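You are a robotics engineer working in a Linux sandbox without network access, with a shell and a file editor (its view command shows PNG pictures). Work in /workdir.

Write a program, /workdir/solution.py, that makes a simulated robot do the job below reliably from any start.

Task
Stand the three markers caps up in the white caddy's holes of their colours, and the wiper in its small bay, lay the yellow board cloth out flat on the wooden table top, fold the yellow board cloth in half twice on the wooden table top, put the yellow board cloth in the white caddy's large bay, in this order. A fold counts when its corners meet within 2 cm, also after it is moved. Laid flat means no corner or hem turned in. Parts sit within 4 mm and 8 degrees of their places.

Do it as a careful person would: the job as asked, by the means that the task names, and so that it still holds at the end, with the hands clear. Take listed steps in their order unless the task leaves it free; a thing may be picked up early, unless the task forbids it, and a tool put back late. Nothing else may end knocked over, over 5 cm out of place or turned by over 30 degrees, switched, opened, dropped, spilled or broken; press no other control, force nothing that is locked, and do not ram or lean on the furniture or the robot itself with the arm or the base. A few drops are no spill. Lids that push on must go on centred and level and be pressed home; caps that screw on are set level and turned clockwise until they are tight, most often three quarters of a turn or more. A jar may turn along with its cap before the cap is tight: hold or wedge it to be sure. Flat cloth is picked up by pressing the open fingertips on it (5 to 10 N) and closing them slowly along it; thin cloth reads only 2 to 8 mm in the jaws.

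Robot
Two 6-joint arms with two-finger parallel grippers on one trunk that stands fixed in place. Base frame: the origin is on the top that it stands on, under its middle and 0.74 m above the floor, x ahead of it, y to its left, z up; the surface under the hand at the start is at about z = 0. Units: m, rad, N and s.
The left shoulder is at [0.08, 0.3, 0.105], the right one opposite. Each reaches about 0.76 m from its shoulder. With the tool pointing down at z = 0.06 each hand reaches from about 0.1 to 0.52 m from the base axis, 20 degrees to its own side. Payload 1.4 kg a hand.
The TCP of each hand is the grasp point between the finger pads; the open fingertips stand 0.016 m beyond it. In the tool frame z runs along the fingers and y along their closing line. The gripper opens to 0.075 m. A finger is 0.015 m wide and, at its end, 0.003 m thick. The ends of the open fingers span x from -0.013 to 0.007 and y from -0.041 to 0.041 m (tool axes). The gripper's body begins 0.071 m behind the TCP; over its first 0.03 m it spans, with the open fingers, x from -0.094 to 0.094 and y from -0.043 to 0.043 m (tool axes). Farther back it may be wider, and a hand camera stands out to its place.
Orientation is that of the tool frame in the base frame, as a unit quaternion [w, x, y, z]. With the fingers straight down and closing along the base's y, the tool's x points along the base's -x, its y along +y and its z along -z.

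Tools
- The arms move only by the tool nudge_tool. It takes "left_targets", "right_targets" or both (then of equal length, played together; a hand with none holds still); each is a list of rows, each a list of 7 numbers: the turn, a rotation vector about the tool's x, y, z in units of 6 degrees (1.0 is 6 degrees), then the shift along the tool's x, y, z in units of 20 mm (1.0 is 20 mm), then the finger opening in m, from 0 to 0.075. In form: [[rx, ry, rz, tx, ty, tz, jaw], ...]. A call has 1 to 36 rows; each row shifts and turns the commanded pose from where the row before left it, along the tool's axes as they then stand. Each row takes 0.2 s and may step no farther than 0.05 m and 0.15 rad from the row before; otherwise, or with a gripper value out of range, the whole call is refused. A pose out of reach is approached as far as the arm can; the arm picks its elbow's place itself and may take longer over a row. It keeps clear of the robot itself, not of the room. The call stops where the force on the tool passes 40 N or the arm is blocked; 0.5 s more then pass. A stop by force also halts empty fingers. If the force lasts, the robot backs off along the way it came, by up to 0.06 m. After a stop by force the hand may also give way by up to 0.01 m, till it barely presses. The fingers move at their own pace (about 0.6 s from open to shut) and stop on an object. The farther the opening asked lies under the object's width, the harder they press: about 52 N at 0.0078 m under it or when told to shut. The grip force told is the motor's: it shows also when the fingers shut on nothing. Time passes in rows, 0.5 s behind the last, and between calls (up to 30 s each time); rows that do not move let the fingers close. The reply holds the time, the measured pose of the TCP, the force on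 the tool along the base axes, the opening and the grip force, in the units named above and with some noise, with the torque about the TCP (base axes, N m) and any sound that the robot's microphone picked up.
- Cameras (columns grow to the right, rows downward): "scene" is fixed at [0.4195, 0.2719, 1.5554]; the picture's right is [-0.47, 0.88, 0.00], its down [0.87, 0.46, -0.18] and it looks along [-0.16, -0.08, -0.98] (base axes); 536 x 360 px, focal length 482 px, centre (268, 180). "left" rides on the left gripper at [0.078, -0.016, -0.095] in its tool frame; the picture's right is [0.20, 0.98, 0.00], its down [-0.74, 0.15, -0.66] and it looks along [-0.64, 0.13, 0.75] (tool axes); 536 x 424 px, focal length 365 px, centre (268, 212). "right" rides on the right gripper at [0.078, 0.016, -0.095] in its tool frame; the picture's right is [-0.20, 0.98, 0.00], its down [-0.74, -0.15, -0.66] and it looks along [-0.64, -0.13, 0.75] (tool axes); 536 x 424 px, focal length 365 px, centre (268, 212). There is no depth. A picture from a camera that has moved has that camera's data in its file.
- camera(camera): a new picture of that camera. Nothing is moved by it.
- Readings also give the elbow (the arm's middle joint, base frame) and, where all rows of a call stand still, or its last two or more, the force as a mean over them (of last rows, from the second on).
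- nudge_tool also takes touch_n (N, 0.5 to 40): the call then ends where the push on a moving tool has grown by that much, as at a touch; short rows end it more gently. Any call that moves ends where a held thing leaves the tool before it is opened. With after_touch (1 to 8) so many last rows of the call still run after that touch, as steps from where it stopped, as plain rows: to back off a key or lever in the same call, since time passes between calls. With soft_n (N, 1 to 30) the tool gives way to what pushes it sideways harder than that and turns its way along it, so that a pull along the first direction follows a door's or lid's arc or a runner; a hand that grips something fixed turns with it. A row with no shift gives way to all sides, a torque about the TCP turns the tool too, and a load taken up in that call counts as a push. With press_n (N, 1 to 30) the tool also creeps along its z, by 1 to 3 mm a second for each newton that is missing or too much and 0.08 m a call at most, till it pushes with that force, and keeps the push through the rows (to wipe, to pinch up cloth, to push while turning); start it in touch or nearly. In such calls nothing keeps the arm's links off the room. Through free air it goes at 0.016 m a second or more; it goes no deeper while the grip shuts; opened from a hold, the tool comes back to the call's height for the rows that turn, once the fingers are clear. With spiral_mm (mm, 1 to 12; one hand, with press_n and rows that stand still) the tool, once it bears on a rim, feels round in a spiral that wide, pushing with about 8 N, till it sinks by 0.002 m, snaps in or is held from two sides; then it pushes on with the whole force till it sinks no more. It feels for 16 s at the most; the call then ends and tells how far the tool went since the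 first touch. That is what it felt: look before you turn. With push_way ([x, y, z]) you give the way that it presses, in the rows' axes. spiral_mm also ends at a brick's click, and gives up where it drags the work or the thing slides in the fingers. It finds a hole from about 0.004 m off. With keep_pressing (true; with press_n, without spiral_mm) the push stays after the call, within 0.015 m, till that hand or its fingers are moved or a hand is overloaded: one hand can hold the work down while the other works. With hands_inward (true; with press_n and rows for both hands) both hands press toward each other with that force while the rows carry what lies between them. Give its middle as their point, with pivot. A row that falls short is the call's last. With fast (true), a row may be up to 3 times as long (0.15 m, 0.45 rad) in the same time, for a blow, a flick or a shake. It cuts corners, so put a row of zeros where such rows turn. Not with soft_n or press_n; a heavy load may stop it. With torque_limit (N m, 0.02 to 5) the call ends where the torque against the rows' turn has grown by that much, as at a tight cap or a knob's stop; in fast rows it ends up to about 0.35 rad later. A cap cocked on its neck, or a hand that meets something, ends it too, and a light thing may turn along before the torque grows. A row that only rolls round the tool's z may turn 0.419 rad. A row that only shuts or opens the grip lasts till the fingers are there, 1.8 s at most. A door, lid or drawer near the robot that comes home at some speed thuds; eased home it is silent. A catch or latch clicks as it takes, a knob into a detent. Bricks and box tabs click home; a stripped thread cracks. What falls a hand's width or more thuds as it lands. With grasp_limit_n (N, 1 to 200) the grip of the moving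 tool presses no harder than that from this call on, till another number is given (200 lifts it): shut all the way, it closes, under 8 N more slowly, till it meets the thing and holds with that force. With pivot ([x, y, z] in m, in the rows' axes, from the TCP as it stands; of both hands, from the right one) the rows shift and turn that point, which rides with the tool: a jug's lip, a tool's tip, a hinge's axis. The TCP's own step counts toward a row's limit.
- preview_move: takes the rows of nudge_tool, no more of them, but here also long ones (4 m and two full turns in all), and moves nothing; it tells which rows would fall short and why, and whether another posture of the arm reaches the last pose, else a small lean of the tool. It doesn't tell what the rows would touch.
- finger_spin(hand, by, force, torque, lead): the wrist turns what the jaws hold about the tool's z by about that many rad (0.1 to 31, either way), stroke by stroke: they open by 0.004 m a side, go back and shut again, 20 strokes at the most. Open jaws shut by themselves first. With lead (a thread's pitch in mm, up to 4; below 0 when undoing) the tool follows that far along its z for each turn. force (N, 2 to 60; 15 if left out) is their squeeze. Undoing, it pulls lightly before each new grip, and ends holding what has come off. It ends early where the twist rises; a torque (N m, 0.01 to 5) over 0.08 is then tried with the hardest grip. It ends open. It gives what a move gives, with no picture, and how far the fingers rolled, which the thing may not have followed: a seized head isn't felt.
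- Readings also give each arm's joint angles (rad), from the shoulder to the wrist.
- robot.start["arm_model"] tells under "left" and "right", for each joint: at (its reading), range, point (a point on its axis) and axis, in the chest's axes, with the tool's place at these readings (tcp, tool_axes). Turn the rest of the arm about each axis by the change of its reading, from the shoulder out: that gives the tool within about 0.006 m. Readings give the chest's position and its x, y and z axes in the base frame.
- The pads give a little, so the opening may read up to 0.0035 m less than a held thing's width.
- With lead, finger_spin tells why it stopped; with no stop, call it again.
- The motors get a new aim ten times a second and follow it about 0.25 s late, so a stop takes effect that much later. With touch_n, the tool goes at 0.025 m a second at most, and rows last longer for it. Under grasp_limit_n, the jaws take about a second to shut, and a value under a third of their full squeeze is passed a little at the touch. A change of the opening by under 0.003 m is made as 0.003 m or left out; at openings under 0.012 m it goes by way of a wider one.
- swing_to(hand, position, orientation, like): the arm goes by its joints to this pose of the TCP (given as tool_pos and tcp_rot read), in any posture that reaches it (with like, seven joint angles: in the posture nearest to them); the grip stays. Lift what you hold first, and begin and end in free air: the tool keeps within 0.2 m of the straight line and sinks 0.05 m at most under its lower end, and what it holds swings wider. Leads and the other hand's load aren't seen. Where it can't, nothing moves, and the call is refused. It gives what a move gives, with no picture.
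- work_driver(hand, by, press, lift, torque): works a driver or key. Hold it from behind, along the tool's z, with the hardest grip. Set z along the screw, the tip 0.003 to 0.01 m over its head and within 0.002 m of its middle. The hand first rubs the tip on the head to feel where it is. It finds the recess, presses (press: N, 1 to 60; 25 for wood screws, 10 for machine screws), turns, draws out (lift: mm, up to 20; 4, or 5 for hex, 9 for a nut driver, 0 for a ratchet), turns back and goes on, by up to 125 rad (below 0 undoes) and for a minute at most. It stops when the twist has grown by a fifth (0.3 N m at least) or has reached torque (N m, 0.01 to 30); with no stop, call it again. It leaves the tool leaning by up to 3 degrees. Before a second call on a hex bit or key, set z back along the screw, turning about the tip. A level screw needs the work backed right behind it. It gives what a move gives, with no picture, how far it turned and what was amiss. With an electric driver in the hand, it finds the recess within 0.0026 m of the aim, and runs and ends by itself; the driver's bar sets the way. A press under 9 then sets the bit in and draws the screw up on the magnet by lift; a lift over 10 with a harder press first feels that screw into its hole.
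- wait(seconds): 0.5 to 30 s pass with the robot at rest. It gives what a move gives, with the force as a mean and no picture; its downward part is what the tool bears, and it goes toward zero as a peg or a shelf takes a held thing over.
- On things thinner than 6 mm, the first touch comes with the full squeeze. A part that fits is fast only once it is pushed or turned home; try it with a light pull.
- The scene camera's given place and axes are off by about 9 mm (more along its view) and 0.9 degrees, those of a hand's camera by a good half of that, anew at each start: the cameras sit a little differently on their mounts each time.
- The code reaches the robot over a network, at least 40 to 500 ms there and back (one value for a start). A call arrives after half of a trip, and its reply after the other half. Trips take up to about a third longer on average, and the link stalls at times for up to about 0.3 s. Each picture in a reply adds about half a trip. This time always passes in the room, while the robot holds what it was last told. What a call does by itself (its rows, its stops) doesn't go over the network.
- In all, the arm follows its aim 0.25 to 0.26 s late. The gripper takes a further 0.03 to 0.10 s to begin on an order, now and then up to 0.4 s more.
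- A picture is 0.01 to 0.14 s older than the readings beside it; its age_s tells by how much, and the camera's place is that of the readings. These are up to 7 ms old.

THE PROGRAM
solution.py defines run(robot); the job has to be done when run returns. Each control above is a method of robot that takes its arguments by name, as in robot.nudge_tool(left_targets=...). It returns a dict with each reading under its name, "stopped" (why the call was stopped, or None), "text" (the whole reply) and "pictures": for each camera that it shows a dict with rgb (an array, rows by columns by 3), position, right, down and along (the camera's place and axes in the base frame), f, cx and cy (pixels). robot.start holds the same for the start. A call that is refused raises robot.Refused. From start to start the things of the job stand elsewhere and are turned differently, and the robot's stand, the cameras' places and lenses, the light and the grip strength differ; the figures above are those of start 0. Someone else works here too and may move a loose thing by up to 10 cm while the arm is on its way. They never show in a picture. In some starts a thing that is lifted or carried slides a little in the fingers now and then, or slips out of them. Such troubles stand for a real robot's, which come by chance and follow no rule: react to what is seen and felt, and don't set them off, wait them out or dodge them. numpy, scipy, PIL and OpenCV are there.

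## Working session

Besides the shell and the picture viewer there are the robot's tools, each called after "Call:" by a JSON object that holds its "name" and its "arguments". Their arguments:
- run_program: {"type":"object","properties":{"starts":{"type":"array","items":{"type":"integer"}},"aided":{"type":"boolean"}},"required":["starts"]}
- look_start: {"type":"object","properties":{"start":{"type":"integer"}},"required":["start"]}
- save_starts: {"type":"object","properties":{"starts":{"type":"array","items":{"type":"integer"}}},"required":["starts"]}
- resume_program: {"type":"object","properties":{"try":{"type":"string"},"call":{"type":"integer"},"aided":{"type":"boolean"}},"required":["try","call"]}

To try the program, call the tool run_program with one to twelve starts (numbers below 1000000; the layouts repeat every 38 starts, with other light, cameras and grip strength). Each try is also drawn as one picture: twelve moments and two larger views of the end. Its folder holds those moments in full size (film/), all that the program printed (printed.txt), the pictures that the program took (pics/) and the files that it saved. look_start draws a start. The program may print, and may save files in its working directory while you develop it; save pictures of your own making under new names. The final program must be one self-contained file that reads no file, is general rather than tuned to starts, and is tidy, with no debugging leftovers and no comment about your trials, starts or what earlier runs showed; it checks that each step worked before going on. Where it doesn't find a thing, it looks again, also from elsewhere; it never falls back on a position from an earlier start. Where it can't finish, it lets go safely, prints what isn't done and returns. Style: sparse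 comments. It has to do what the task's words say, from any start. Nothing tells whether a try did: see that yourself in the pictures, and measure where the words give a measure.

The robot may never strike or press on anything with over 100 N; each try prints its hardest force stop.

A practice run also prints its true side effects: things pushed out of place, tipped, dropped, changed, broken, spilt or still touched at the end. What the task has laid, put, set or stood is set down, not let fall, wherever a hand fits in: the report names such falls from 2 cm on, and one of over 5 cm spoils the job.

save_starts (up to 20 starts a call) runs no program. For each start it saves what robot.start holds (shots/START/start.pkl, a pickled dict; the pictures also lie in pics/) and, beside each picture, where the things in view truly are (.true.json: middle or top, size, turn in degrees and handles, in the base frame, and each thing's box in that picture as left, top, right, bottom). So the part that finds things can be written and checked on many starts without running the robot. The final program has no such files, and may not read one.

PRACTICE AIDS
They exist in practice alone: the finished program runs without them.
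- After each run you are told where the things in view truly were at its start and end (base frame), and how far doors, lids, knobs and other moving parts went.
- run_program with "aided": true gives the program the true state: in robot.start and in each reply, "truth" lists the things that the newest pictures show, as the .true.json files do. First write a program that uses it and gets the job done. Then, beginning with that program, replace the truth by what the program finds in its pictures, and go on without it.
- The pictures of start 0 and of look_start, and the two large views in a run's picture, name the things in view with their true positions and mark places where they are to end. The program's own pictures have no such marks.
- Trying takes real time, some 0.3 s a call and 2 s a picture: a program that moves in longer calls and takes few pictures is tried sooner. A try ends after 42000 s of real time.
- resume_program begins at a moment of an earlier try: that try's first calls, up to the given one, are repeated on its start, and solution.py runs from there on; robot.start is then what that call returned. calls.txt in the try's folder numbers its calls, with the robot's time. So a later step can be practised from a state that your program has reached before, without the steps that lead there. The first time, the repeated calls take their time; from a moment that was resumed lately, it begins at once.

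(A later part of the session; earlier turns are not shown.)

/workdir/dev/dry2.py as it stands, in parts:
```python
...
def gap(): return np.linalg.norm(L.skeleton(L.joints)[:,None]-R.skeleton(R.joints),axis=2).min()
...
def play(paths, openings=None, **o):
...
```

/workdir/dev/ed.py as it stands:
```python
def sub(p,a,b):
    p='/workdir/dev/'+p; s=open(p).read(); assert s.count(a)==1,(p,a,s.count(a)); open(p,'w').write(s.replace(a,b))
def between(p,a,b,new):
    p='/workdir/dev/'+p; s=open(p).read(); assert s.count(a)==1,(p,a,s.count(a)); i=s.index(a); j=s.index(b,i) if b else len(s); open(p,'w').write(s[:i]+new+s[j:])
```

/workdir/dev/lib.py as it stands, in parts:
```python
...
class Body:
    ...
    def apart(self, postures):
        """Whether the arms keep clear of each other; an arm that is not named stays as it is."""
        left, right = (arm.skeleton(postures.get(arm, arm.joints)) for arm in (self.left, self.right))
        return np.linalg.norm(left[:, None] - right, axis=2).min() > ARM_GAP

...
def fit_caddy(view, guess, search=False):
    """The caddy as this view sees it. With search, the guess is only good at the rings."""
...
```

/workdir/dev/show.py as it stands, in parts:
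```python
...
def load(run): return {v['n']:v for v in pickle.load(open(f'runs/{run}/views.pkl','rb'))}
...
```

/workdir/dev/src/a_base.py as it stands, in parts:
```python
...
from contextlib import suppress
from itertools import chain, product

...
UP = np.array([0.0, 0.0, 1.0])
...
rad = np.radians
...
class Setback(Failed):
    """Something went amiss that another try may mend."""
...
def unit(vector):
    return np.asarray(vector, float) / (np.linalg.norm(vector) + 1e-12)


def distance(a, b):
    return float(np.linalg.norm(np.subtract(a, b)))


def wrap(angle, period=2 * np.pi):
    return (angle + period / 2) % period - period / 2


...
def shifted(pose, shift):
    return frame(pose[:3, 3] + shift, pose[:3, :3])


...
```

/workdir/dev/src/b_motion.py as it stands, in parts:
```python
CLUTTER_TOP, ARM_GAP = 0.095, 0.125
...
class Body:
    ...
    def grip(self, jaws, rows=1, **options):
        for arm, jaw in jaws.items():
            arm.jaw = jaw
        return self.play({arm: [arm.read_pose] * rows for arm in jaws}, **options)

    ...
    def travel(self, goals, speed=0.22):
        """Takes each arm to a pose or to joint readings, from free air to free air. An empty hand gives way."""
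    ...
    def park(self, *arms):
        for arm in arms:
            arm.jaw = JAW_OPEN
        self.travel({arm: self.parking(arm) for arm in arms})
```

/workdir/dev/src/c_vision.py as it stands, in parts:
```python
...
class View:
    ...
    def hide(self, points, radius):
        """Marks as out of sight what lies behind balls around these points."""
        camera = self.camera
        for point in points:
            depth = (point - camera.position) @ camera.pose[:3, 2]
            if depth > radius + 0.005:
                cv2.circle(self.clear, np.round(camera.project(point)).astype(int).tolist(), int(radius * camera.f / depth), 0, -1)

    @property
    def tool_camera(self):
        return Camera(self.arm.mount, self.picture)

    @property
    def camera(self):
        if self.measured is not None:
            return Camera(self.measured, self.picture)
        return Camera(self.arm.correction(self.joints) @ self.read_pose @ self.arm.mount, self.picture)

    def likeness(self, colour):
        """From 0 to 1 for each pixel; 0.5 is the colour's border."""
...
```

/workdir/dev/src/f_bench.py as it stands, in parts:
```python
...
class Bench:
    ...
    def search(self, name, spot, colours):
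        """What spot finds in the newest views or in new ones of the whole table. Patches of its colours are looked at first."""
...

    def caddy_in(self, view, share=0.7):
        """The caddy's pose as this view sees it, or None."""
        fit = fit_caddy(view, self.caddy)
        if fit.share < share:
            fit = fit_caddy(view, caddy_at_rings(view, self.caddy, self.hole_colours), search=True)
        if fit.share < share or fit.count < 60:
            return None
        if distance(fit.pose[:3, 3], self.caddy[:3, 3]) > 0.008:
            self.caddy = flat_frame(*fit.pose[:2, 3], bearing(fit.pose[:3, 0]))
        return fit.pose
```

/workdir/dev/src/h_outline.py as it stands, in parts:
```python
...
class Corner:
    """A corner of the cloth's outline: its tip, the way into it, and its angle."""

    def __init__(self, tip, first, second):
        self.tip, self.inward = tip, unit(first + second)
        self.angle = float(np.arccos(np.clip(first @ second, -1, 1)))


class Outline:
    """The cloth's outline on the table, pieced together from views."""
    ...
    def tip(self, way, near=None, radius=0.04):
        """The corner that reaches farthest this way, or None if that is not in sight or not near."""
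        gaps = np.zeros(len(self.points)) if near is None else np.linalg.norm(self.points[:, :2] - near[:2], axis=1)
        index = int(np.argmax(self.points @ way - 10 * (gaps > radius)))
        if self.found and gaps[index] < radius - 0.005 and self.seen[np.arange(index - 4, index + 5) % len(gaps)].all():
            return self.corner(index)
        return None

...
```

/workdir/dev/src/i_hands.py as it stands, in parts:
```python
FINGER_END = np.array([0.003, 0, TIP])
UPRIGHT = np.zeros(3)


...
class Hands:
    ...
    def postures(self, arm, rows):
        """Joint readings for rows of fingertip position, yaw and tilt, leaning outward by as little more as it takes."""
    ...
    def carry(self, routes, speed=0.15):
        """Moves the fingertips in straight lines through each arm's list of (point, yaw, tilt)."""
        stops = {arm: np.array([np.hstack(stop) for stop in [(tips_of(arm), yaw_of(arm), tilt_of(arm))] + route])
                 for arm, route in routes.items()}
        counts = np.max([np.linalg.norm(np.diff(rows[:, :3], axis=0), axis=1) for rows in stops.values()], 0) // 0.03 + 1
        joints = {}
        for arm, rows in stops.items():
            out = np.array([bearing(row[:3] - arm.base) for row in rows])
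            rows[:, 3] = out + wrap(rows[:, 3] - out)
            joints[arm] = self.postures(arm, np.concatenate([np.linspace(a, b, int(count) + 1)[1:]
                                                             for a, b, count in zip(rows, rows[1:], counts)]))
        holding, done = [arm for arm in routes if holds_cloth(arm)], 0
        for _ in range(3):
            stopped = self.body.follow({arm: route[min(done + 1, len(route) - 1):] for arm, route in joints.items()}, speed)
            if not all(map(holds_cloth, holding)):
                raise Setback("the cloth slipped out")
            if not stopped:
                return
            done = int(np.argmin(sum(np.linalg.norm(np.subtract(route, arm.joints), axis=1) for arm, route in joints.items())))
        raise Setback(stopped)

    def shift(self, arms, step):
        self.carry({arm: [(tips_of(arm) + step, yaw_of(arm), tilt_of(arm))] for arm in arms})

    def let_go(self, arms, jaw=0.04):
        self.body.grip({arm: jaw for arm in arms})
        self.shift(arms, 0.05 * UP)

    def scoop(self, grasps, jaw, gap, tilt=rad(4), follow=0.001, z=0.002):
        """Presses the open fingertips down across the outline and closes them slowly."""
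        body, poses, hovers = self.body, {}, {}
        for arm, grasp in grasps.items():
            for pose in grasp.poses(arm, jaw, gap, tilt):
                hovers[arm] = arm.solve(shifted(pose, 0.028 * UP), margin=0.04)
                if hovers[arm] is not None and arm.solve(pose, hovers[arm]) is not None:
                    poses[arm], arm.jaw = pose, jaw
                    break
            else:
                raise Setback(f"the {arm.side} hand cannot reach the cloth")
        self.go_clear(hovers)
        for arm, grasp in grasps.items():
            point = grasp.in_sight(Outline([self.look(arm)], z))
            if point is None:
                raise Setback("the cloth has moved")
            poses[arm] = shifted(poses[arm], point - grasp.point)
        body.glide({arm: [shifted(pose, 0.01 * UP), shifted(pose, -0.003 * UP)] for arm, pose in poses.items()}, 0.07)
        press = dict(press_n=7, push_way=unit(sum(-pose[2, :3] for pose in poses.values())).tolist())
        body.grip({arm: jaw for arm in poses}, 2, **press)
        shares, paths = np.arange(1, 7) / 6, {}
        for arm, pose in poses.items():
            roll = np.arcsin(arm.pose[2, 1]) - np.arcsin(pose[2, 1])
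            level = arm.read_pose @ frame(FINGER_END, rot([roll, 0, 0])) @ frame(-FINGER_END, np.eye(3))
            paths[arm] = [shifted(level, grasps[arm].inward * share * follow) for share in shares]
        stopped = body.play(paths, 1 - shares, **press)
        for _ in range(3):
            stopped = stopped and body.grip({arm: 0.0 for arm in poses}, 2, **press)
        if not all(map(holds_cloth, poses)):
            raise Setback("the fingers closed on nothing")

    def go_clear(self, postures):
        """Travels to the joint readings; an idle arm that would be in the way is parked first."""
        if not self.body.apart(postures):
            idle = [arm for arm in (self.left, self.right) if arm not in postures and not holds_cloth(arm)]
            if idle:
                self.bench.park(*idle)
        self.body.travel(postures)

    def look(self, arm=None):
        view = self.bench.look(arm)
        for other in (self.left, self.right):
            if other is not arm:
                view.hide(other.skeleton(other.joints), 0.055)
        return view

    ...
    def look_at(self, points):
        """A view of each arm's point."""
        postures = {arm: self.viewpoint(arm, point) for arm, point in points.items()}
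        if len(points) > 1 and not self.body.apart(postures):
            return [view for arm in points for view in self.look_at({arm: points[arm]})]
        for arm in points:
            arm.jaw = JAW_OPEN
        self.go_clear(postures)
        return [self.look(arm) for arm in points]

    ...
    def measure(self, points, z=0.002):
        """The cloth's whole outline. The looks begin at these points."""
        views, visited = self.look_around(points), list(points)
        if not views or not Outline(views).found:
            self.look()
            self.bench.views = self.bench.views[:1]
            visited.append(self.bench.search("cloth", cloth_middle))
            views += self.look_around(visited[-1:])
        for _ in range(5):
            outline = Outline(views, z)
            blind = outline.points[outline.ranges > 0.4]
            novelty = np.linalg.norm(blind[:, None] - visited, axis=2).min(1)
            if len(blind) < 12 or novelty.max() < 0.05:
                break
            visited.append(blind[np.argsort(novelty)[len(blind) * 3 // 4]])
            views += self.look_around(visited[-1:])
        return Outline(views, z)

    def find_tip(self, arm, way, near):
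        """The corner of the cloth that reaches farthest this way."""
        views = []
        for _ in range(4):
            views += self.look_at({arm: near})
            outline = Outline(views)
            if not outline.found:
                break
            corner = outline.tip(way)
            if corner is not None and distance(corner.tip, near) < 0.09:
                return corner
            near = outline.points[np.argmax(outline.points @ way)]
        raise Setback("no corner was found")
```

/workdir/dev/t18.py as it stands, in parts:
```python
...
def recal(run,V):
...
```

```bash
cd /workdir; cat dev/src/j_*.py dev/src/k_*.py; cat dev/dbg.py dev/dbgc.py dev/exp_all.py dev/build.sh dev/lg.sh dev/tops.py dev/ed.py
```

```text
AHEAD, LEFT = heading(0), heading(np.pi / 2)
HEM_INSET, HEM_LEAN = 0.045, rad(17)


def square_at(middle, depth=CLOTH_SIDE, width=CLOTH_SIDE):
    return [middle + AHEAD * x * depth / 2 + LEFT * y * width / 2 for x, y in ((-1, 1), (-1, -1), (1, -1), (1, 1))]


class Cloth:
    """Spreads, folds and stows the cloth."""

    def __init__(self, bench):
        self.bench, self.hands = bench, Hands(bench)
        self.left, self.right = bench.left, bench.right
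        self.spot, self.table_edge, self.setbacks = None, None, 0

    def find_spot(self):
        """Picks the free place, before both arms and at the table's far edge, where the cloth is to lie."""
        views = self.hands.look_at({self.left: np.array([0.42, 0.2, 0]), self.right: np.array([0.3, -0.06, 0])})
        bare, ranges = top_view(views, ["wood", "yellow"], 0.0)
        blocked = cv2.morphologyEx(np.uint8((bare < 0.5) & (ranges < 2)), cv2.MORPH_OPEN, np.ones((5, 5), np.uint8)) > 0
        beyond = np.where(blocked & (TABLE.x > 0.35), TABLE.x, 0.5).min(1)
        self.table_edge = float(np.median(beyond[np.abs(TABLE.y[:, 0] - 0.15) < 0.1]))
        x = self.table_edge - 0.022 - CLOTH_SIDE / 2
        clutter = TABLE.y[blocked & (np.abs(TABLE.x - x) < CLOTH_SIDE / 2) & (TABLE.y < 0.02)]
        self.spot = np.array([x, max(0.1, clutter.max(initial=-1) + 0.012 + CLOTH_SIDE / 2), 0])

    def both(self, middles, span, lean=0.0):
        """Routes that keep the hands a span apart, facing each other, around each (x, y, z, angle of their line)."""
        return {arm: [(np.array(middle[:3]) + sign * heading(middle[3]) * span / 2, middle[3] + np.pi * (sign > 0),
                       toward(-sign * heading(middle[3]), lean)) for middle in middles]
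                for arm, sign in ((self.left, 1), (self.right, -1))}

    def lay(self, span, short, aside=0.0):
        """Lets the cloth hang from both hands and draws it over the table's edge onto its spot."""
        start, (x, y, _), out = (tips_of(self.left) + tips_of(self.right)) / 2, self.spot + aside * LEFT, self.table_edge + 0.055
        line, square, near = bearing(tips_of(self.left) - tips_of(self.right)), np.pi / 2, x - CLOTH_SIDE / 2 + short
        self.hands.carry(self.both([(*start[:2], 0.15, (line + square) / 2), (0.42, y, 0.32, square), (out, y, 0.31, square),
                                    (out, y, 0.17, square), (near + 0.025, y, 0.02, square), (near, y, 0.01, square)],
                                   span, HEM_LEAN), 0.2)
        self.hands.let_go([self.left, self.right])

    def unfurl(self, outline, way):
        """Hung from any point, the cloth ends in a corner; hung from both of them, in a corner next to that one."""
        hands, left, right, (x, y, _) = self.hands, self.left, self.right, self.spot
        self.bench.park(right)
        index = int(np.argmax(outline.points @ way))
        first = outline.corner(index + 40 * (outline.share > 0.45) - len(outline.points))
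        inward = first.inward if first.angle < rad(130) else unit(outline.points.mean(0) - first.tip)
        hands.scoop({left: Grasp(first.tip, inward, is_tip=outline.share <= 0.45)}, 0.042, 0.008)
        end = np.array([x, y + 0.27, 0.03])
        hands.carry({left: [(at_height(tips_of(left), 0.2), yaw_of(left), UPRIGHT), (np.array([x, y - 0.08, 0.44]), rad(-30), UPRIGHT),
                            (np.array([x, y - 0.06, 0.34]), rad(-30), UPRIGHT), (end, 0.3, UPRIGHT)]}, 0.22)
        second = hands.find_tip(right, -LEFT, at_height(end, 0) - 0.31 * LEFT)
        hands.scoop({right: Grasp(second.tip, second.inward, is_tip=True)}, 0.026, 0.006)
        span, line = distance(tips_of(left)[:2], tips_of(right)[:2]) + 0.01, rad(80)
        middles = [(x, y + 0.12, 0.12), (x + 0.06, y + 0.08, 0.3), (x + 0.13, y + 0.06, 0.28), (x + 0.13, y + 0.06, 0.24),
                   (x - 0.11, y + 0.08, 0.03)]
        hands.carry({arm: [(middle + sign * heading(line) * span / 2, yaw, UPRIGHT) for middle in middles]
                     for arm, sign, yaw in ((left, 1, 0.3), (right, -1, 0.0))}, 0.2)
        hands.let_go([left])
        third = hands.find_tip(left, heading(line - np.pi / 2), np.array([x + 0.1, y + 0.05, 0]))
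        hands.scoop({left: Grasp(third.tip, third.inward, is_tip=True)}, 0.026, 0.006)
        self.lay(min(distance(tips_of(left), tips_of(right)) + 0.02, CLOTH_SIDE - 0.028), 0.015, 0.025)

    def take_hem(self, quad, side):
        """Takes the near or the far hem with both hands, away from its corners so that they stay flat."""
        grasps = {}
        for arm, sign in ((self.left, 1), (self.right, -1)):
            sign *= 1 - side
            grasps[arm] = Grasp(quad.on_side(side, sign * HEM_INSET), quad.inward[side], yaw=bearing(sign * quad.along[side]), lean=HEM_LEAN)
        self.hands.scoop(grasps, 0.028, 0.005)
        return grasps

    def spread(self, outline, quad, turn):
        """Lays the cloth anew from its better hem or, if it is bunched, from scratch."""
        flaws = {side: abs(quad.lengths[side] - CLOTH_SIDE) + quad.dents[side] + 0.005 * (side == 0) for side in (0, 2)}
        side = min(flaws, key=flaws.get)
        if quad.share > 0.6 and flaws[side] < 0.07 and self.setbacks < 2:
            self.take_hem(quad, side)
            self.lay(distance(tips_of(self.left), tips_of(self.right)), 0.012)
        else:
            self.unfurl(outline, heading(rad([0, -50, 40][turn % 3])))

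    def fold_over(self, holds, way, depth):
        """holds: for each hand its lean, the corner beside it, the one that this is to meet, and the ways along their hems."""
        hands, insets, targets = self.hands, {}, {}
        starts = {arm: (at_height(tips_of(arm), 0), yaw_of(arm)) for arm in holds}
        for arm, (_, corner, target, hem, _) in holds.items():
            insets[arm], targets[arm] = (starts[arm][0] - corner) @ hem, target

        def stops(arm, places):
            (start, yaw), (lean, *_, hem) = starts[arm], holds[arm]
            end = targets[arm] + hem * insets[arm] - way * (depth - 0.008)
            return [(start + (end - start) * share + z * UP, yaw, toward(hem, lean)) for share, z in places]

        hands.carry({arm: stops(arm, [(0.05, 0.04), (0.25, 0.077), (0.5, 0.1), (0.7, 0.08)]) for arm in holds}, 0.13)
        for arm in holds:
            corner = Outline([hands.look(arm)]).tip(unit(way - holds[arm][-1]), targets[arm])
            if corner is not None and abs(corner.angle - np.pi / 2) < 0.5:
                targets[arm] = corner.tip
        hands.carry({arm: stops(arm, [(0.95, 0.033), (1.0, 0.011)]) for arm in holds}, 0.13)
        hands.let_go(list(holds))
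        return list(targets.values())

    def fold_once(self, quad):
        """Lays the near half on the far half."""
        self.take_hem(quad, 0)
        corners, along = quad.corners, quad.along
        return self.fold_over({self.left: (HEM_LEAN, corners[0], corners[3], along[0], -along[2]),
                               self.right: (HEM_LEAN, corners[1], corners[2], -along[0], along[2])}, quad.ahead, 0.023)

    def fold_again(self, strip):
        """Lays the left half on the right half."""
        self.bench.park(self.right)
        way, jaw, gap = unit(strip.inward[3] - strip.inward[1]), 0.038 + 0.004 * self.setbacks, 0.005
        self.hands.scoop({self.left: Grasp(strip.on_side(3, 0.068), strip.inward[3])}, jaw, gap, z=0.004)
        if self.left.width < 0.0024:
            raise Setback("only one layer was caught")
        return self.fold_over({self.left: (0.0, strip.corners[3], strip.corners[2], strip.along[3], -strip.along[1])}, way, jaw - gap)

    def stow(self, packet):
        """Draws the folded cloth by its spine over the rim and into the bay."""
        hands, arm, caddy = self.hands, self.left, self.bench.caddy
        hands.scoop({arm: Grasp(packet.on_side(3, packet.lengths[3] / 2), packet.inward[3])}, 0.036, 0.011, rad(8), 0.01, 0.008)
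        bay, way = apply(caddy, LARGE_BAY * [1, 1, 0]), unit(caddy[:3, 1] * np.sign(caddy[1, 1]))
        yaw = yaw_of(arm) + wrap(bearing(way) - bearing(-packet.inward[3]))
        first = (tips_of(arm) + 0.03 * UP - 0.02 * packet.inward[3], yaw_of(arm), UPRIGHT)
        hands.carry({arm: [first] + [(bay + way * s + z * UP, yaw, UPRIGHT) for s, z in ((-0.25, 0.04), (-0.13, 0.06), (-0.03, 0.06))]})
        hands.carry({arm: [(bay + way * s + z * UP, yaw, UPRIGHT) for s, z in ((0.04, 0.04), (0.063, 0.018))]}, 0.08)
        hands.let_go([arm], 0.03)
        return bay

    def is_stowed(self, outline):
        inside = apply(inverse(self.bench.caddy), outline.points) - LARGE_BAY
        return outline.share > 0.18 and np.abs(inside[:, :2]).max() < BAY_HALF + 0.008

    def set_down(self):
        """Lowers whatever is still held onto the table and takes the hands off it."""
        high = [arm for arm in (self.left, self.right) if holds_cloth(arm) and tips_of(arm)[2] > 0.07]
        with suppress(Setback):
            if high:
                step = self.spot - at_height(np.mean([tips_of(arm) for arm in high], 0), 0)
                self.hands.carry({arm: [(tips_of(arm) + step, yaw_of(arm), UPRIGHT),
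                                        (at_height(tips_of(arm) + step - 0.08 * AHEAD, 0.04), yaw_of(arm), UPRIGHT)] for arm in high})
        self.hands.let_go([self.left, self.right])

    def put_away(self, looks=(), folds=0):
        """Measures the cloth, takes the step that its shape calls for, and so on till it lies folded in the bay."""
        half, met, unfurled = CLOTH_SIDE / 2, [], 0
        if self.spot is None:
            self.find_spot()
        for _ in range(18):
            outline = self.hands.measure(looks, (0.002, 0.004, 0.008)[folds])
            quad = outline.quad(AHEAD)
            looks = square_at(self.spot - 0.03 * AHEAD, 0.23, 0.26)
            if folds == 2 and self.is_stowed(outline):
                return
            try:
                if folds == 2 and quad.measures(half, half, 0.03, 0.025) and self.setbacks < 4:
                    looks = [self.stow(quad)]
                elif folds and quad.measures(half, CLOTH_SIDE, 0.025, 0.025) and self.setbacks < 4:
                    met, folds = self.fold_again(quad), 2
                    looks = [met[0] - 0.07 * AHEAD + 0.04 * LEFT]
                elif self.is_flat(quad) and self.is_handy(quad):
                    met, folds = self.fold_once(quad), 1
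                    looks = [corner - 0.08 * AHEAD for corner in met]
                else:
                    folds, unfurled = 0, unfurled + 1
                    self.spread(outline, quad, unfurled - 1)
                self.setbacks = 0
            except Setback:
                self.setbacks += 1
                self.set_down()
        raise Failed("the cloth could not be folded and put away")

    def is_flat(self, quad):
        return quad.measures(CLOTH_SIDE, CLOTH_SIDE, 0.02, 0.013) and quad.share > 0.92

    def is_handy(self, quad):
        return np.abs(quad.corners - square_at(self.spot)).max() < 0.05 and quad.corners[:, 0].max() < self.table_edge


def run(robot):
    bench = Bench(robot)
    parts, cloth = Parts(bench), Cloth(bench)
    steps = {"standing the markers in their holes": lambda: [parts.stand_marker(colour) for colour in bench.hole_colours[::-1]],
             "putting the wiper in its bay": parts.stow_wiper,
             "spreading, folding and stowing the cloth": cloth.put_away}
    try:
        bench.survey()
        for name in list(steps):
            steps[name]()
            del steps[name]
    except (Failed, robot.Refused) as error:
        print(f"Stopped: {error}. Not done: {'; '.join(steps)}.")
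        with suppress(Failed, robot.Refused):
            parts.put_back()
            cloth.set_down()
    with suppress(Failed, robot.Refused):
        bench.body.park(bench.left, bench.right)


import pickle, traceback, time
np.set_printoptions(linewidth=200, suppress=True, precision=4)
LOG = open('log.txt', 'w'); COUNT = dict(call=0, pic=0)
def log(*a): print(*a, file=LOG, flush=True)
_call = Body.call
def call(self, tool, **k):
    r = _call(self, tool, **k); COUNT['call'] += 1
    if tool == 'camera':
        COUNT['pic'] += 1; self.truth = r.get('truth'); log(COUNT['call'], 'camera', k['camera'])
    else:
        arms = [a for a in (self.left, self.right) if a.side + '_targets' in k]
        log(COUNT['call'], 't%.1f' % r['clock'], *[f"{a.side[0]}{len(k[a.side+'_targets'])} {(a.position*1000).round(1)} w{a.width*1000:.1f} g{r[a.side+'_grasp_force']:.0f} f{r[a.side+'_wrist_force'][2]:.0f} roll{np.degrees(a.pose[2,1]):.1f}" for a in arms], {n: v for n, v in k.items() if 'targets' not in n} or '', (r['stopped'] or '')[:70], '|'.join(l for l in r['text'].splitlines() if 'sound' in l or 'short' in l))
    return r
Body.call = call
_look = Bench.look
VIEWS = []
def look(self, arm=None):
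    v = _look(self, arm); v.n = COUNT['call']; v.fits = []
    VIEWS.append(dict(n=v.n, picture=v.picture, side=arm and arm.side, reply={k: x for k, x in self.body.reply.items() if k != 'pictures'}, camera=v.camera.pose, mount=arm and arm.mount, offsets=arm and arm.offsets, truth=self.body.truth, fits=v.fits, cast=self.casts['scene' if arm is None else arm.side]))
    return v
Bench.look = look
QUIET = []
def quiet(f):
    def g(view, *a, **k):
        QUIET.append(1); r = f(view, *a, **k); QUIET.pop()
        if not QUIET: note(view, r)
        return r
    return g
def note(v, f):
    v.fits.append((f.model.__name__, f.camera.pose, f.pose, f.share))
    log('   fit', v.n, f.model.__name__, '%.2f' % f.share, f.count, (f.pose[:3, 3] * 1000).round(1), np.degrees(rotvec(f.pose[:3, :3])).round(1))
fit_caddy, held_marker = quiet(fit_caddy), quiet(held_marker)
_fit = Fit.__init__
def fit_init(self, sights, model, guess, spread, stages, pivot=None):
    _fit(self, sights, model, guess, spread, stages, pivot)
    v, c = sights[0]; self.model, self.camera = model, c
    if model is not ring_edges and hasattr(v, 'fits') and not QUIET:
        note(v, self)
Fit.__init__ = fit_init
_solve = Calibration.solve
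def cal_solve(self):
    m = _solve(self); log('   cal', m.round(1), [np.degrees(a.offsets[:6]).round(1).tolist() for a in self.arms], (self.caddy[:3, 3] * 1000).round(1), len(self.tips)); return m
Calibration.solve = cal_solve
_miss = Body.miss
def miss(self, arm, goal):
    m = _miss(self, arm, goal); log('   miss %.1f dz %.1f' % (m * 1000, (arm.position[2] - goal[2, 3]) * 1000)); return m
Body.miss = miss
def save_state(bench, name='state.pkl'):
    robot, views = bench.body.robot, bench.views
    bench.body.robot = None; bench.views = []
    pickle.dump(dict(call=COUNT['call'], casts=bench.casts, caddy=bench.caddy, colours=bench.hole_colours, posts=bench.body.posts, arms={a.side: vars(a) for a in (bench.left, bench.right)}), open(name, 'wb'))
    bench.body.robot, bench.views = robot, views
def guarded(f):
    def run(robot):
        try: f(robot)
        except Exception: print(traceback.format_exc()[-900:]); log(traceback.format_exc())
        pickle.dump(VIEWS, open('views.pkl', 'wb'))
    return run
def restore(robot, run, name='state.pkl'):
    S = pickle.load(open(f'/workdir/runs/{run}/{name}', 'rb')); now = robot.start
    first = pickle.load(open(f'/workdir/runs/{run}/start.pkl', 'rb')); pickle.dump(first, open('start.pkl', 'wb'))
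    class Old: start = first
    bench = Bench(Old); bench.body.robot = robot
    for a in (bench.left, bench.right): vars(a).update(S['arms'][a.side]); a.offsets = np.r_[a.offsets, 0, 0, 0][:9]
    bench.casts, bench.caddy, bench.hole_colours, bench.body.posts = S['casts'], S['caddy'], S['colours'], S['posts']
    bench.body.call('wait', seconds=0.5); COUNT['call'] = S['call']; COUNT['call'] += 1
    return bench
def restore3(robot):
    bench = restore(robot, '011_start3'); c = pickle.load(open('/workdir/dev/cal3.pkl', 'rb'))
    for a, (o, m) in zip((bench.left, bench.right), c): a.offsets, a.mount = np.r_[o, 0, 0, 0], m
    bench.caddy = c[2]; bench.body.posts = [at_height(p, 0.139) for p in apply(c[2], HOLES)]
    bench.casts['right'] = pickle.load(open('/workdir/runs/013_start3/views.pkl', 'rb'))[0]['cast']
    return bench
def T(bench, tag=''):
    t = [t for t in bench.body.truth or [] if 'cloth' in t['name']]
    log('  TRUTH', tag, t and [(np.array(t[0]['own_corners']) * 1000).astype(int).tolist(), t[0]['lies_open'], t[0]['top_z']])

def S(bench, tag=''):
    v = bench.look(); T(bench, tag); return v
def desc(c):
    return None if c is None else ((c.tip * 1000).astype(int)[:2], 'in', int(np.degrees(bearing(c.inward))), 'angle', int(np.degrees(c.angle)))
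def again(robot, run, name='state.pkl'):
    return restore(robot, run, name)
def variant():
    import fcntl
    with open('/workdir/dev/queue.txt', 'r+') as f:
        fcntl.flock(f, fcntl.LOCK_EX); lines = f.read().splitlines(); f.seek(0); f.truncate(); f.write('\n'.join(lines[1:]))
    log('VARIANT', lines[0], time.strftime('%H:%M:%S')); return eval('dict(%s)' % lines[0])
def mm(x): return (np.array(x) * 1000).round().astype(int).tolist()
def spy(cls, name, before=None, after=None):
    f = getattr(cls, name)
    def g(self, *a, **k):
        if before: before(self, *a, **k)
        try: r = f(self, *a, **k)
        except Failed as e:
            if not hasattr(e, 'told'): e.told = 1; log('  !!', name, e)
            raise
        if after: after(self, r, *a, **k)
        return r
    setattr(cls, name, g)
def stage(name):
    def before(self, *a, **k):
        log('==', name, 'call', COUNT['call'], time.strftime('%H:%M:%S'))
        save_state(self.bench, 'state%d.pkl' % COUNT['call'])
        pickle.dump((name, getattr(self, 'spot', 0), getattr(self, 'table_edge', 0), [(type(x).__name__, vars(x)) if hasattr(x, '__dict__') else (None, x) for x in a]), open('stage%d.pkl' % COUNT['call'], 'wb'))
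    return before
for _n in ('unfurl', 'take_hem', 'lay', 'fold_once', 'fold_again', 'stow', 'set_down'): spy(Cloth, _n, stage(_n))
spy(Cloth, 'find_spot', None, lambda s, r: log('  spot', mm(s.spot), s.table_edge))
spy(Cloth, 'fold_over', None, lambda s, r, *a: log('  met', mm(r)))
def told_quad(s, q, *a): log('  quad %.2f' % q.share, mm(q.corners[:, :2]), mm(q.lengths), 'dents', mm(q.dents), np.degrees(q.skews).astype(int))
spy(Outline, 'quad', None, told_quad)
spy(Hands, 'measure', None, lambda s, o, *a: (T(s.bench, 'measured'), log('  share %.2f' % o.share)))
spy(Hands, 'find_tip', None, lambda s, c, *a: (T(s.bench, 'tip'), log('  tip', desc(c))))
spy(Grasp, 'in_sight', None, lambda s, p, *a: log('  sight', mm(s.point), p is not None and mm(p - s.point)))
spy(Hands, 'scoop', None, lambda s, r, grasps, *a, **k: ([s.bench.look(arm) for arm in grasps], T(s.bench, 'closed')) if PEEK else None)
spy(Hands, 'carry'); spy(Cloth, 'fold_again')
PEEK = True
for _n in ('pick_marker', 'insert_marker', 'pick_wiper', 'seat_wiper', 'put_back'): spy(Parts, _n, stage(_n))
for _n in ('marker_stands', 'wiper_sits'): spy(Parts, _n, None, lambda s, r, *a: log('  check', r))
spy(Bench, 'survey'); spy(Bench, 'search'); spy(Cloth, 'put_away', stage('put_away'))
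_init = Bench.__init__
def bench_init(self, robot):
    _init(self, robot)
    if robot.start['clock'] < 0.01: pickle.dump(robot.start, open('start.pkl', 'wb'))
Bench.__init__ = bench_init
def resume(robot, run, call):
    bench = restore(robot, run, 'state%d.pkl' % call); name, spot, edge, a = pickle.load(open(f'/workdir/runs/{run}/stage{call}.pkl', 'rb'))
    cloth = Cloth(bench); cloth.spot, cloth.table_edge = spot, edge
    def thaw(kind, x):
        if kind is None: return x
        o = object.__new__(globals()[kind]); vars(o).update(x); return o
    return cloth, [thaw(*x) for x in a]
run = guarded(run)
#!/bin/bash
cd /workdir
cat dev/src/*.py > dev/lib.py
if [ -n "$1" ]; then cat dev/lib.py "${@/#/dev/}" > solution.py; else cp dev/lib.py solution.py; fi
python3 -m py_compile solution.py
#!/bin/bash
# lg.sh [run] [grep -v pattern]: short log
cd /workdir; date; R=${1:-$(ls runs | tail -1)}; R=$(ls runs | grep "^$R" | head -1); echo $R
grep -v "camera${2:+\|$2}" runs/$R/log.txt | sed 's/{.press_n.*}/press/; s/\.[0-9]\]/]/g; s/\. / /g; s/  */ /g; s/, /,/g' | cut -c1-${W:-170}
# tops.py run scale [first last]: top views of each "measured"/"tip" moment, true corners marked
import sys,re,glob; sys.path.insert(0,'dev'); from show import *; import show
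def moments(run):
    ns=[]; out=[]
    for l in open(f'runs/{run}/log.txt'):
        m=re.match(r'(\d+) camera (left|right)',l)
        if m: ns.append(int(m[1]))
        if l.startswith('==') or 'sight' in l or 'TRUTH closed' in l: ns=[]
        m=re.match(r'\s*TRUTH (measured|tip) (.*)',l)
        if m and ns: out.append((m[1],ns,eval(m[2]))); ns=[]
    return out
def picture(run,kind,ns,t,scale,box=(0.08,0.56,-0.1,0.46)):
    im,o=top(run,ns,box,scale)
    for k,c in enumerate(t[0] if t else []):
        p=(int((box[3]-c[1]/1000)/TABLE.step*scale),int((box[1]-c[0]/1000)/TABLE.step*scale)); cv2.circle(im,p,3,(255,0,255),1); cv2.putText(im,'%d z%d'%(k,c[2]),(p[0]+4,p[1]),0,0.35,(255,255,255),1)
    cv2.putText(im,f'{run[:3]}s{run.split("start")[1]} {kind} {ns[0]}-{ns[-1]} {t and t[1]}',(2,12),0,0.42,(255,255,255),1); return im
if __name__=='__main__':
    scale=float(sys.argv[1]); ims=[]
    import functools; show.load=functools.lru_cache(1)(show.load)
    for a in sys.argv[2:]:
        r,*rng=a.split(':'); run=sorted(glob.glob(f'runs/{r}*'))[0][5:]; lo,hi=map(int,rng[0].split('-')) if rng else (0,9999)
        ims+=[picture(run,k,ns,t,scale) for k,ns,t in moments(run) if lo<=ns[-1]<=hi and (len(rng)<2 or k[0]==rng[1])]
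    tile(ims,width=1700)
def sub(p,a,b):
    p='/workdir/dev/'+p; s=open(p).read(); assert s.count(a)==1,(p,a,s.count(a)); open(p,'w').write(s.replace(a,b))
def between(p,a,b,new):
    p='/workdir/dev/'+p; s=open(p).read(); assert s.count(a)==1,(p,a,s.count(a)); i=s.index(a); j=s.index(b,i) if b else len(s); open(p,'w').write(s[:i]+new+s[j:])
```

```bash
cd /workdir; cat > /tmp/e1.py <<'EOF'
import sys; sys.path.insert(0,'/workdir/dev')
from ed import *
sub('src/a_base.py','from itertools import chain, product','from copy import copy\nfrom itertools import product')
# hands
between('src/i_hands.py','    def go_clear(self, postures):','    def look(self, arm=None):','')
sub('src/i_hands.py','self.go_clear(hovers)','body.travel(hovers)')
sub('src/i_hands.py','''        if len(points) > 1 and not self.body.apart(postures):''','''        if len(points) > 1 and self.body.gap(postures[self.left], postures[self.right]) < ARM_GAP:''')
sub('src/i_hands.py','self.go_clear(postures)','self.body.travel(postures)')
sub('src/i_hands.py','self.bench.search("cloth", cloth_middle)','self.bench.search("cloth", cloth_middle, ["yellow"])')
sub('src/i_hands.py','''            rows[:, 3] = out + wrap(rows[:, 3] - out)
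''','''            rows[:, 3] = out + wrap(rows[:, 3] - out)
            rows[1:, 3] = np.clip(rows[:, 3], out - WRIST_TURN, out + WRIST_TURN)[1:]
''')
sub('src/i_hands.py','UPRIGHT = np.zeros(3)\n','UPRIGHT = STILL = np.zeros(3)\nWRIST_TURN = rad(102)\n')
between('src/i_hands.py','    def let_go(self, arms, jaw=0.04):','    def scoop(','''    def let_go(self, arms, jaw=0.04, back=STILL):
        """Opens the jaws and lifts the hands. Moving back meanwhile gives a hem room to spring flat."""
        for arm in arms:
            arm.jaw = jaw
        if back.any():
            self.body.play({arm: [shifted(arm.read_pose, back * share) for share in (0.4, 0.8, 1, 1)] for arm in arms}, [0, 0.45, 0.8, 1])
        else:
            self.body.grip({arm: jaw for arm in arms})
        self.shift(arms, 0.05 * UP + back)

''')
sub('src/i_hands.py','''        if not all(map(holds_cloth, poses)):
            raise Setback("the fingers closed on nothing")
''','''        if not all(map(holds_cloth, poses)):
            raise Setback("the fingers closed on nothing")
        # Pressing leaves the aim far under the table top; a call of its own brings it back.
        body.play({arm: [shifted(arm.read_pose, height * UP) for height in (0.012, 0.024, 0.034)] for arm in poses})
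''')
between('src/i_hands.py','    def find_tip(self, arm, way, near):',None,'''    def find_tip(self, arm, way, near):
        """The corner of the cloth that reaches farthest this way."""
        views = []
        for _ in range(4):
            views += self.look_at({arm: near})
            outline = Outline(views)
            if not outline.found:
                break
            corner = outline.tip(way)
            if corner is not None and distance(corner.tip, near) < 0.05:
                return corner
            near = outline.points[np.argmax(outline.points @ way)]
        raise Setback("no corner was found")
''')
sub('src/h_outline.py','''    """A corner of the cloth's outline: its tip, the way into it, and its angle."""

    def __init__(self, tip, first, second):
        self.tip, self.inward = tip, unit(first + second)
''','''    """A corner of the cloth's outline: its tip, the ways along its edges and into it, and its angle."""

    def __init__(self, tip, first, second):
        self.tip, self.edges, self.inward = tip, (first, second), unit(first + second)
''')
sub('src/c_vision.py','''    @property
    def tool_camera(self):''','''    def without(self, colour):
        """This view with all that has the colour marked as out of sight."""
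        view = copy(self)
        view.clear = self.clear * (cv2.dilate(self.likeness(colour), np.ones((9, 9), np.uint8)) < 0.5)
        return view

    @property
    def tool_camera(self):''')
EOF
python3 /tmp/e1.py; sed -n 1,200p dev/exp_c11.py | head -70; cat dev/dry2.py; cat dev/show.py; cat dev/t18.py
```

```text
def go(bench):
    body = bench.body; L, R = bench.left, bench.right; H = Hands(bench); v = variant()
    near = {L: P(0.171, 0.273, 0), R: P(0.14, -0.01, 0)}; far = {L: P(0.459, 0.237, 0), R: P(0.419, -0.052, 0)}
    if v.pop('back', 0): near, far = far, near
    way = unit(sum(far.values()) - sum(near.values())); side = unit(near[L] - near[R]); side = unit(side - way * (side @ way))
    sgn = {L: 1, R: -1}; IN = v.pop('IN'); lean = v.pop('lean'); roll = v.pop('roll', 0); short = v.pop('short', 0.012)
    yaws = {a: bearing(-sgn[a] * side) for a in sgn}; tilt = {a: toward(-sgn[a] * side, rad(lean)) for a in sgn}
    scoop3(H, {a: (near[a] - sgn[a] * IN * side, way, yaws[a]) for a in (L, R)}, tilt=4, lean0=lean, **v)
    H.carry({a: [(tips_of(a) + 0.04 * UP + 0.015 * way, yaws[a], tilt[a])] for a in sgn}); bench.look(L); bench.look(R); T(bench, 'lifted')
    def at(a, s, z): return at_height(near[a] + (far[a] - near[a]) * s - sgn[a] * (IN + 0.002) * side, z), yaws[a], tilt[a] + toward(-way, rad(roll) * s)
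    H.carry({a: [at(a, 0.25, 0.075), at(a, 0.5, 0.1), at(a, 0.72, 0.07)] + [at(a, 1 - b / 0.29, z) for b, z in ((short + 0.014, 0.028), (short, 0.01))] for a in (L, R)}, 0.13)
    bench.look(L); bench.look(R); T(bench, 'landed')
    H.let_go([L, R], 0.04); bench.look(L); bench.look(R); T(bench, 'fold1')
    save_state(bench)
@guarded
def run(robot):
    go(restore(robot, '024_start3'))
import sys,pickle; sys.path.insert(0,'dev'); import lib; from lib import *
np.set_printoptions(linewidth=200, suppress=True, precision=3)
class Fake:
    def __init__(s): s.start=pickle.load(open('/workdir/runs/011_start3/start.pkl','rb'))
b=Bench(Fake()); body=b.body; L,R=b.left,b.right
def gap(): return np.linalg.norm(L.skeleton(L.joints)[:,None]-R.skeleton(R.joints),axis=2).min()
def selfgap(a):
    P=a.forward(a.joints); pts=apply(P,[[0.1,0,-0.11],[0.08,0,-0.07],[0,0,-0.07],[-0.05,0,-0.07]]); sk=a.skeleton(a.joints)[:14]; sk=np.r_[sk,[a.base+0.02*UP]]
    return np.linalg.norm(pts[:,None]-sk,axis=2).min()
def play(paths, openings=None, **o):
    g=9; sg=9
    for k in range(len(next(iter(paths.values())))):
        for a,path in paths.items():
            q=a.solve(path[k],a.joints,margin=-0.05)
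            if q is None: print('   no IK',a.side,path[k][:3,3]); continue
            a.joints=q; sg=min(sg,selfgap(a))
        g=min(g,gap())
    for a in paths:
        a.read_pose=a.forward(a.joints); a.width=.002
        if openings is not None: a.jaw*=openings[-1]
    print('  rows',k+1,'gap %.3f self %.3f'%(g,sg),*[(a.side[0],(tips_of(a)*1000).astype(int).tolist(),np.degrees(a.joints).astype(int).tolist(),int(np.degrees(np.linalg.norm(tilt_of(a))))) for a in paths])
body.play=play
Hands.look=lambda s,a=None:None
class O:
    def __init__(s,*a): pass
    def tip(s,*a): return None
lib.Outline=O; Grasp.in_sight=lambda s,o:s.point
P=lambda *a:np.array(a,float)
def poly(c):
    o=Outline.__new__(Outline); c=np.array(c); o.points=np.concatenate([np.linspace(a,b,int(distance(a,b)/.002),endpoint=False) for a,b in zip(c,np.roll(c,-1,0))])
    o.share=cv2.contourArea(np.float32(c[:,:2]))/CLOTH_SIDE**2; o.found=True; o.seen=np.ones(len(o.points),bool); return o
if __name__=='__main__':
    c=Cloth(b); c.spot=P(.33,.115,0); c.table_edge=.5; b.caddy=flat_frame(.303,.665,0); H=c.hands
    b.park(L,R); H.look_at({L:P(.42,.2,0),R:P(.3,-.06,0)})
    def ft(arm,way,near): H.look_at({arm:near}); return Corner(near,-heading(bearing(way)+.8),-heading(bearing(way)-.8))
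    H.find_tip=ft
    print('unfurl'); c.unfurl(poly([P(.315,.405,0),P(.2,.53,0),P(.08,.46,0),P(.19,.33,0)]),AHEAD)
    print('measure'); H.look_around(square_at(c.spot)); q=poly(square_at(c.spot)).quad(AHEAD)
    print('relay'); c.take_hem(q,2); c.lay(distance(tips_of(L),tips_of(R)),0.012)
    print('measure'); H.look_around(square_at(c.spot))
    outs=[poly(square_at(c.spot+AHEAD*.074,.148)),poly(square_at(c.spot+AHEAD*.074-LEFT*.074,.148,.148)),None]
    def ms(points,z): H.look_around(points); return outs.pop(0)
    H.measure=ms
    print('fold1'); s=c.fold_once(q); print('fold2'); p=c.fold_again(s); print('stow'); c.stow(p)
# usage: show.py run scale n1 n2 ...   (call numbers of pictures; overlays the last fit of each model)
import sys,pickle; sys.path.insert(0,'dev'); import lib; from lib import *; from ov import tile
def load(run): return {v['n']:v for v in pickle.load(open(f'runs/{run}/views.pkl','rb'))}
def mkview(run,v,arms={}):
    if v['side'] is None: return View(v['picture'],None,v['cast'])
    A=Arm(v['side'],pickle.load(open(f'runs/{run}/start.pkl','rb'))); A.read(v['reply']); A.offsets=np.r_[v['offsets'],0,0,0][:9]; A.mount=v['mount']
    return View(v['picture'],A,v['cast'])
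def draw(v,scale,fits=None):
    rgb=v['picture']['rgb']; g=min(2.0,200/np.percentile(rgb,98))
    im=cv2.resize(np.clip(rgb*g,0,255).astype(np.uint8),None,fx=scale,fy=scale,interpolation=cv2.INTER_CUBIC if scale>1 else cv2.INTER_AREA)
    for name,cp,pose,share in {f[0]:f for f in (v['fits'] if fits is None else fits)}.values():
        cam=Camera(cp,v['picture'])
        for p in cam.project(apply(pose,getattr(lib,name)(apply(inverse(pose),cam.position))[0])):
            cv2.circle(im,tuple(np.round((p+0.5)*scale-0.5).astype(int).tolist()),1,(255,0,255),-1)
    cv2.putText(im,str(v['n']),(4,16),0,0.5,(255,255,255),1); return im
if __name__=='__main__':
    V=load(sys.argv[1]); tile([draw(V[int(n)],float(sys.argv[2])) for n in sys.argv[3:]],width=1620)
def top(run, ns, box=(0.05,0.55,-0.1,0.55), scale=2, z=0.002):
    V=load(run); vs=[mkview(run,V[n]) for n in ns]; o=Outline(vs,z); tot=0; W=1e-9
    for v in vs:
        e=v.camera.position; w=(TABLE.draw(v,v.clear,z)>0.99)/((TABLE.x-e[0])**2+(TABLE.y-e[1])**2+e[2]**2)**4
        tot=tot+w[...,None]*TABLE.draw(v,v.picture['rgb'],z); W=W+w
    im=cv2.resize(np.clip(tot/W[...,None]*1.2,0,255).astype(np.uint8),None,fx=scale,fy=scale)
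    for p,s in zip(TABLE.to_cells(o.points),o.seen): cv2.circle(im,tuple(np.round((p+.5)*scale-.5).astype(int).tolist()),0,(0,255,0) if s else (255,0,0),-1)
    a,b=(TABLE.to_cells([[box[0],box[2]],[box[1],box[3]]])*scale).astype(int)
    return np.ascontiguousarray(im[a[1]:b[1],a[0]:b[0]].transpose(1,0,2)[::-1,::-1]),o
# replay the survey's calibration offline and compare with truth
import sys,re; sys.path.insert(0,'dev'); from show import *
np.set_printoptions(linewidth=220, suppress=True, precision=1)
def recal(run,V):
    st=pickle.load(open(f'runs/{run}/start.pkl','rb')); arms={s:Arm(s,st) for s in ('left','right')}
    def view(n): v=V[n]; arms[v['side']].read(v['reply']); return View(v['picture'],arms[v['side']],v['cast'])
    end=int(re.search(r'== pick_marker call (\d+)',open(f'runs/{run}/log.txt').read())[1])
    ns=[n for n in V if n<=end and V[n]['side']]; cal=[n for n in ns if any(f[0]=='caddy_edges' for f in V[n]['fits'])]
    rough=[r for r in (rough_caddy(mkview(run,V[n])) for n in V if n<cal[0]) if r][0]
    C=Calibration(list(arms.values()),rough[0]); views=[]
    for side in arms:
        C.add_fingers(view([n for n in ns if V[n]['side']==side][0])); C.solve(); k=0
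        for n in cal:
            if V[n]['side']==side:
                w=view(n); k+=1; views.append(w); C.add_fingers(w); C.add_rings(w,rough[1]); C.solve(); C.add_edges(w,search=k<3)
    C.solve(); C.sightings,C.rings=[],[]
    for w in views: C.add_edges(w)
    print(run,C.solve(),(C.caddy[:3,3]*1000),np.degrees(rotvec(C.caddy[:3,:3])),[np.degrees(a.offsets[:6]) for a in arms.values()],[round(fit_caddy(w,C.caddy).share,2) for w in views])
    return arms,view,C
if __name__=='__main__':
  for run in sys.argv[1:]:
    V=load(run); arms,view,C=recal(run,V); errs={'left':[],'right':[]}
    for n,v in V.items():
        t=[t for t in v['truth'] or [] if 'cloth' in t['name']]
        if v['side'] and t and t[0]['lies_open']>0.9:
            w=view(n); o=Outline([w]); cs=np.array(t[0]['own_corners'])
            for c in cs:
                k=o.found and o.tip(unit(at_height(c-cs.mean(0),0)),c)
                if k and c[2]<0.004 and distance(w.camera.position,c)<0.35: errs[v['side']].append(np.r_[c[:2],(k.tip-c)[:2]]*1000)
    for s,e in errs.items():
        if e: print(s,np.round(e).astype(int).tolist()[:14])
    print([(n,round(fit_caddy(view(n),C.caddy).share,2)) for n,v in V.items() if n>48 and any(f[0]=='caddy_edges' for f in v['fits'])])
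```

```bash
cd /workdir; python3 - <<'EOF'
import sys; sys.path.insert(0,'/workdir/dev')
from ed import *
sub('src/f_bench.py','    def caddy_in(self, view, share=0.7):\n        """The caddy\'s pose as this view sees it, or None."""\n','    def caddy_in(self, view, share=0.55):\n        """The caddy\'s pose as this view sees it, or None."""\n        view = view.without("orange").without("yellow")\n')
sub('src/j_cloth.py','self.bench.park(right)','self.bench.body.park(right)')
sub('src/j_cloth.py','self.bench.park(self.right)','self.bench.body.park(self.right)')
EOF
dev/build.sh; cat > dev/t22.py <<'EOF'
import sys; sys.path.insert(0,'dev'); from t18 import *
for run in sys.argv[1:]:
    V=load(run); arms,view,C=recal(run,V)
    out=[]
    for n,v in V.items():
        if n>48 and any(f[0]=='caddy_edges' for f in v['fits']):
            w=view(n); a=fit_caddy(w,C.caddy); b=fit_caddy(w.without('orange').without('yellow'),C.caddy); c=fit_caddy(w.without('orange').without('yellow'),shifted(C.caddy,[.03,.02,0]))
            out.append('%d:%.2f/%d>%.2f/%d(%.2f)'%(n,a.share,a.count,b.share,b.count,c.share))
    print(*out)
EOF
python3 dev/t22.py 049_start6 049_start7 049_start8; python3 dev/tops.py 1.3 049_start6:0-9999:m
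```

```text
049_start6 [0.8 0.8 0.5 0.5 0.5 0.7 0.6 0.6 0.7 0.7] [306.2 666.9   1.5] [ 0.2  0.3 -0.1] [array([-0.3,  0.4, -0.4, -3.4, -1.5,  3.6]), array([ 0.6,  0.8,  0.2,  0.9,  2. , -1.3])] [0.96, 0.97, 0.85, 0.95, 0.99, 0.96, 0.95, 0.9, 0.88, 0.94]
53:0.88/174>0.88/172(0.31) 57:0.86/179>0.86/179(0.28) 60:0.88/181>0.88/181(0.30) 62:0.87/178>0.87/178(0.25) 76:0.86/196>0.89/192(0.25) 80:0.85/192>0.86/185(0.25) 94:0.57/82>0.77/72(0.17) 98:0.53/72>0.71/65(0.10) 100:0.58/78>0.72/64(0.08) 103:0.57/80>0.71/67(0.12) 106:0.55/76>0.74/68(0.10) 110:0.66/105>0.81/88(0.27)
049_start7 [0.7 0.8 0.4 0.8 0.3 1.  0.4 0.5 0.4 0.6] [303.8 665.7   1.9] [ 0.1  0.4 -0.1] [array([-0.2,  0.6, -0.1, -0.6, -1.4,  1.4]), array([ 0.1,  0.7,  0.2, -0. , -0.2, -1.5])] [0.99, 0.95, 0.82, 0.99, 0.94, 0.95, 0.96, 0.88, 0.88, 0.92]
56:0.86/167>0.88/168(0.28) 61:0.91/186>0.91/185(0.23) 64:0.90/180>0.89/179(0.25) 77:0.88/199>0.89/188(0.27) 81:0.86/192>0.87/184(0.26) 84:0.81/176>0.83/170(0.24) 98:0.58/83>0.71/65(0.23) 102:0.58/77>0.66/56(0.12) 105:0.50/70>0.69/60(0.13) 108:0.59/82>0.64/56(0.11) 111:0.54/74>0.71/64(0.13) 114:0.52/68>0.59/51(0.10) 117:0.57/80>0.71/65(0.12) 120:0.51/71>0.62/56(0.11) 123:0.57/78>0.73/64(0.08) 127:0.71/114>0.81/89(0.27)Traceback (most recent call last):
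  File "/workdir/dev/t22.py", line 3, in <module>
    V=load(run); arms,view,C=recal(run,V)
                             ~~~~~^^^^^^^
  File "/workdir/dev/t18.py", line 7, in recal
    end=int(re.search(r'== pick_marker call (\d+)',open(f'runs/{run}/log.txt').read())[1])
            ~~~~~~~~~~~~~~~~~~~~~~~~~~~~~~~~~~~~~~~~~~~~~~~~~~~~~~~~~~~~~~~~~~~~~~~~~~^^^
TypeError: 'NoneType' object is not subscriptable
```

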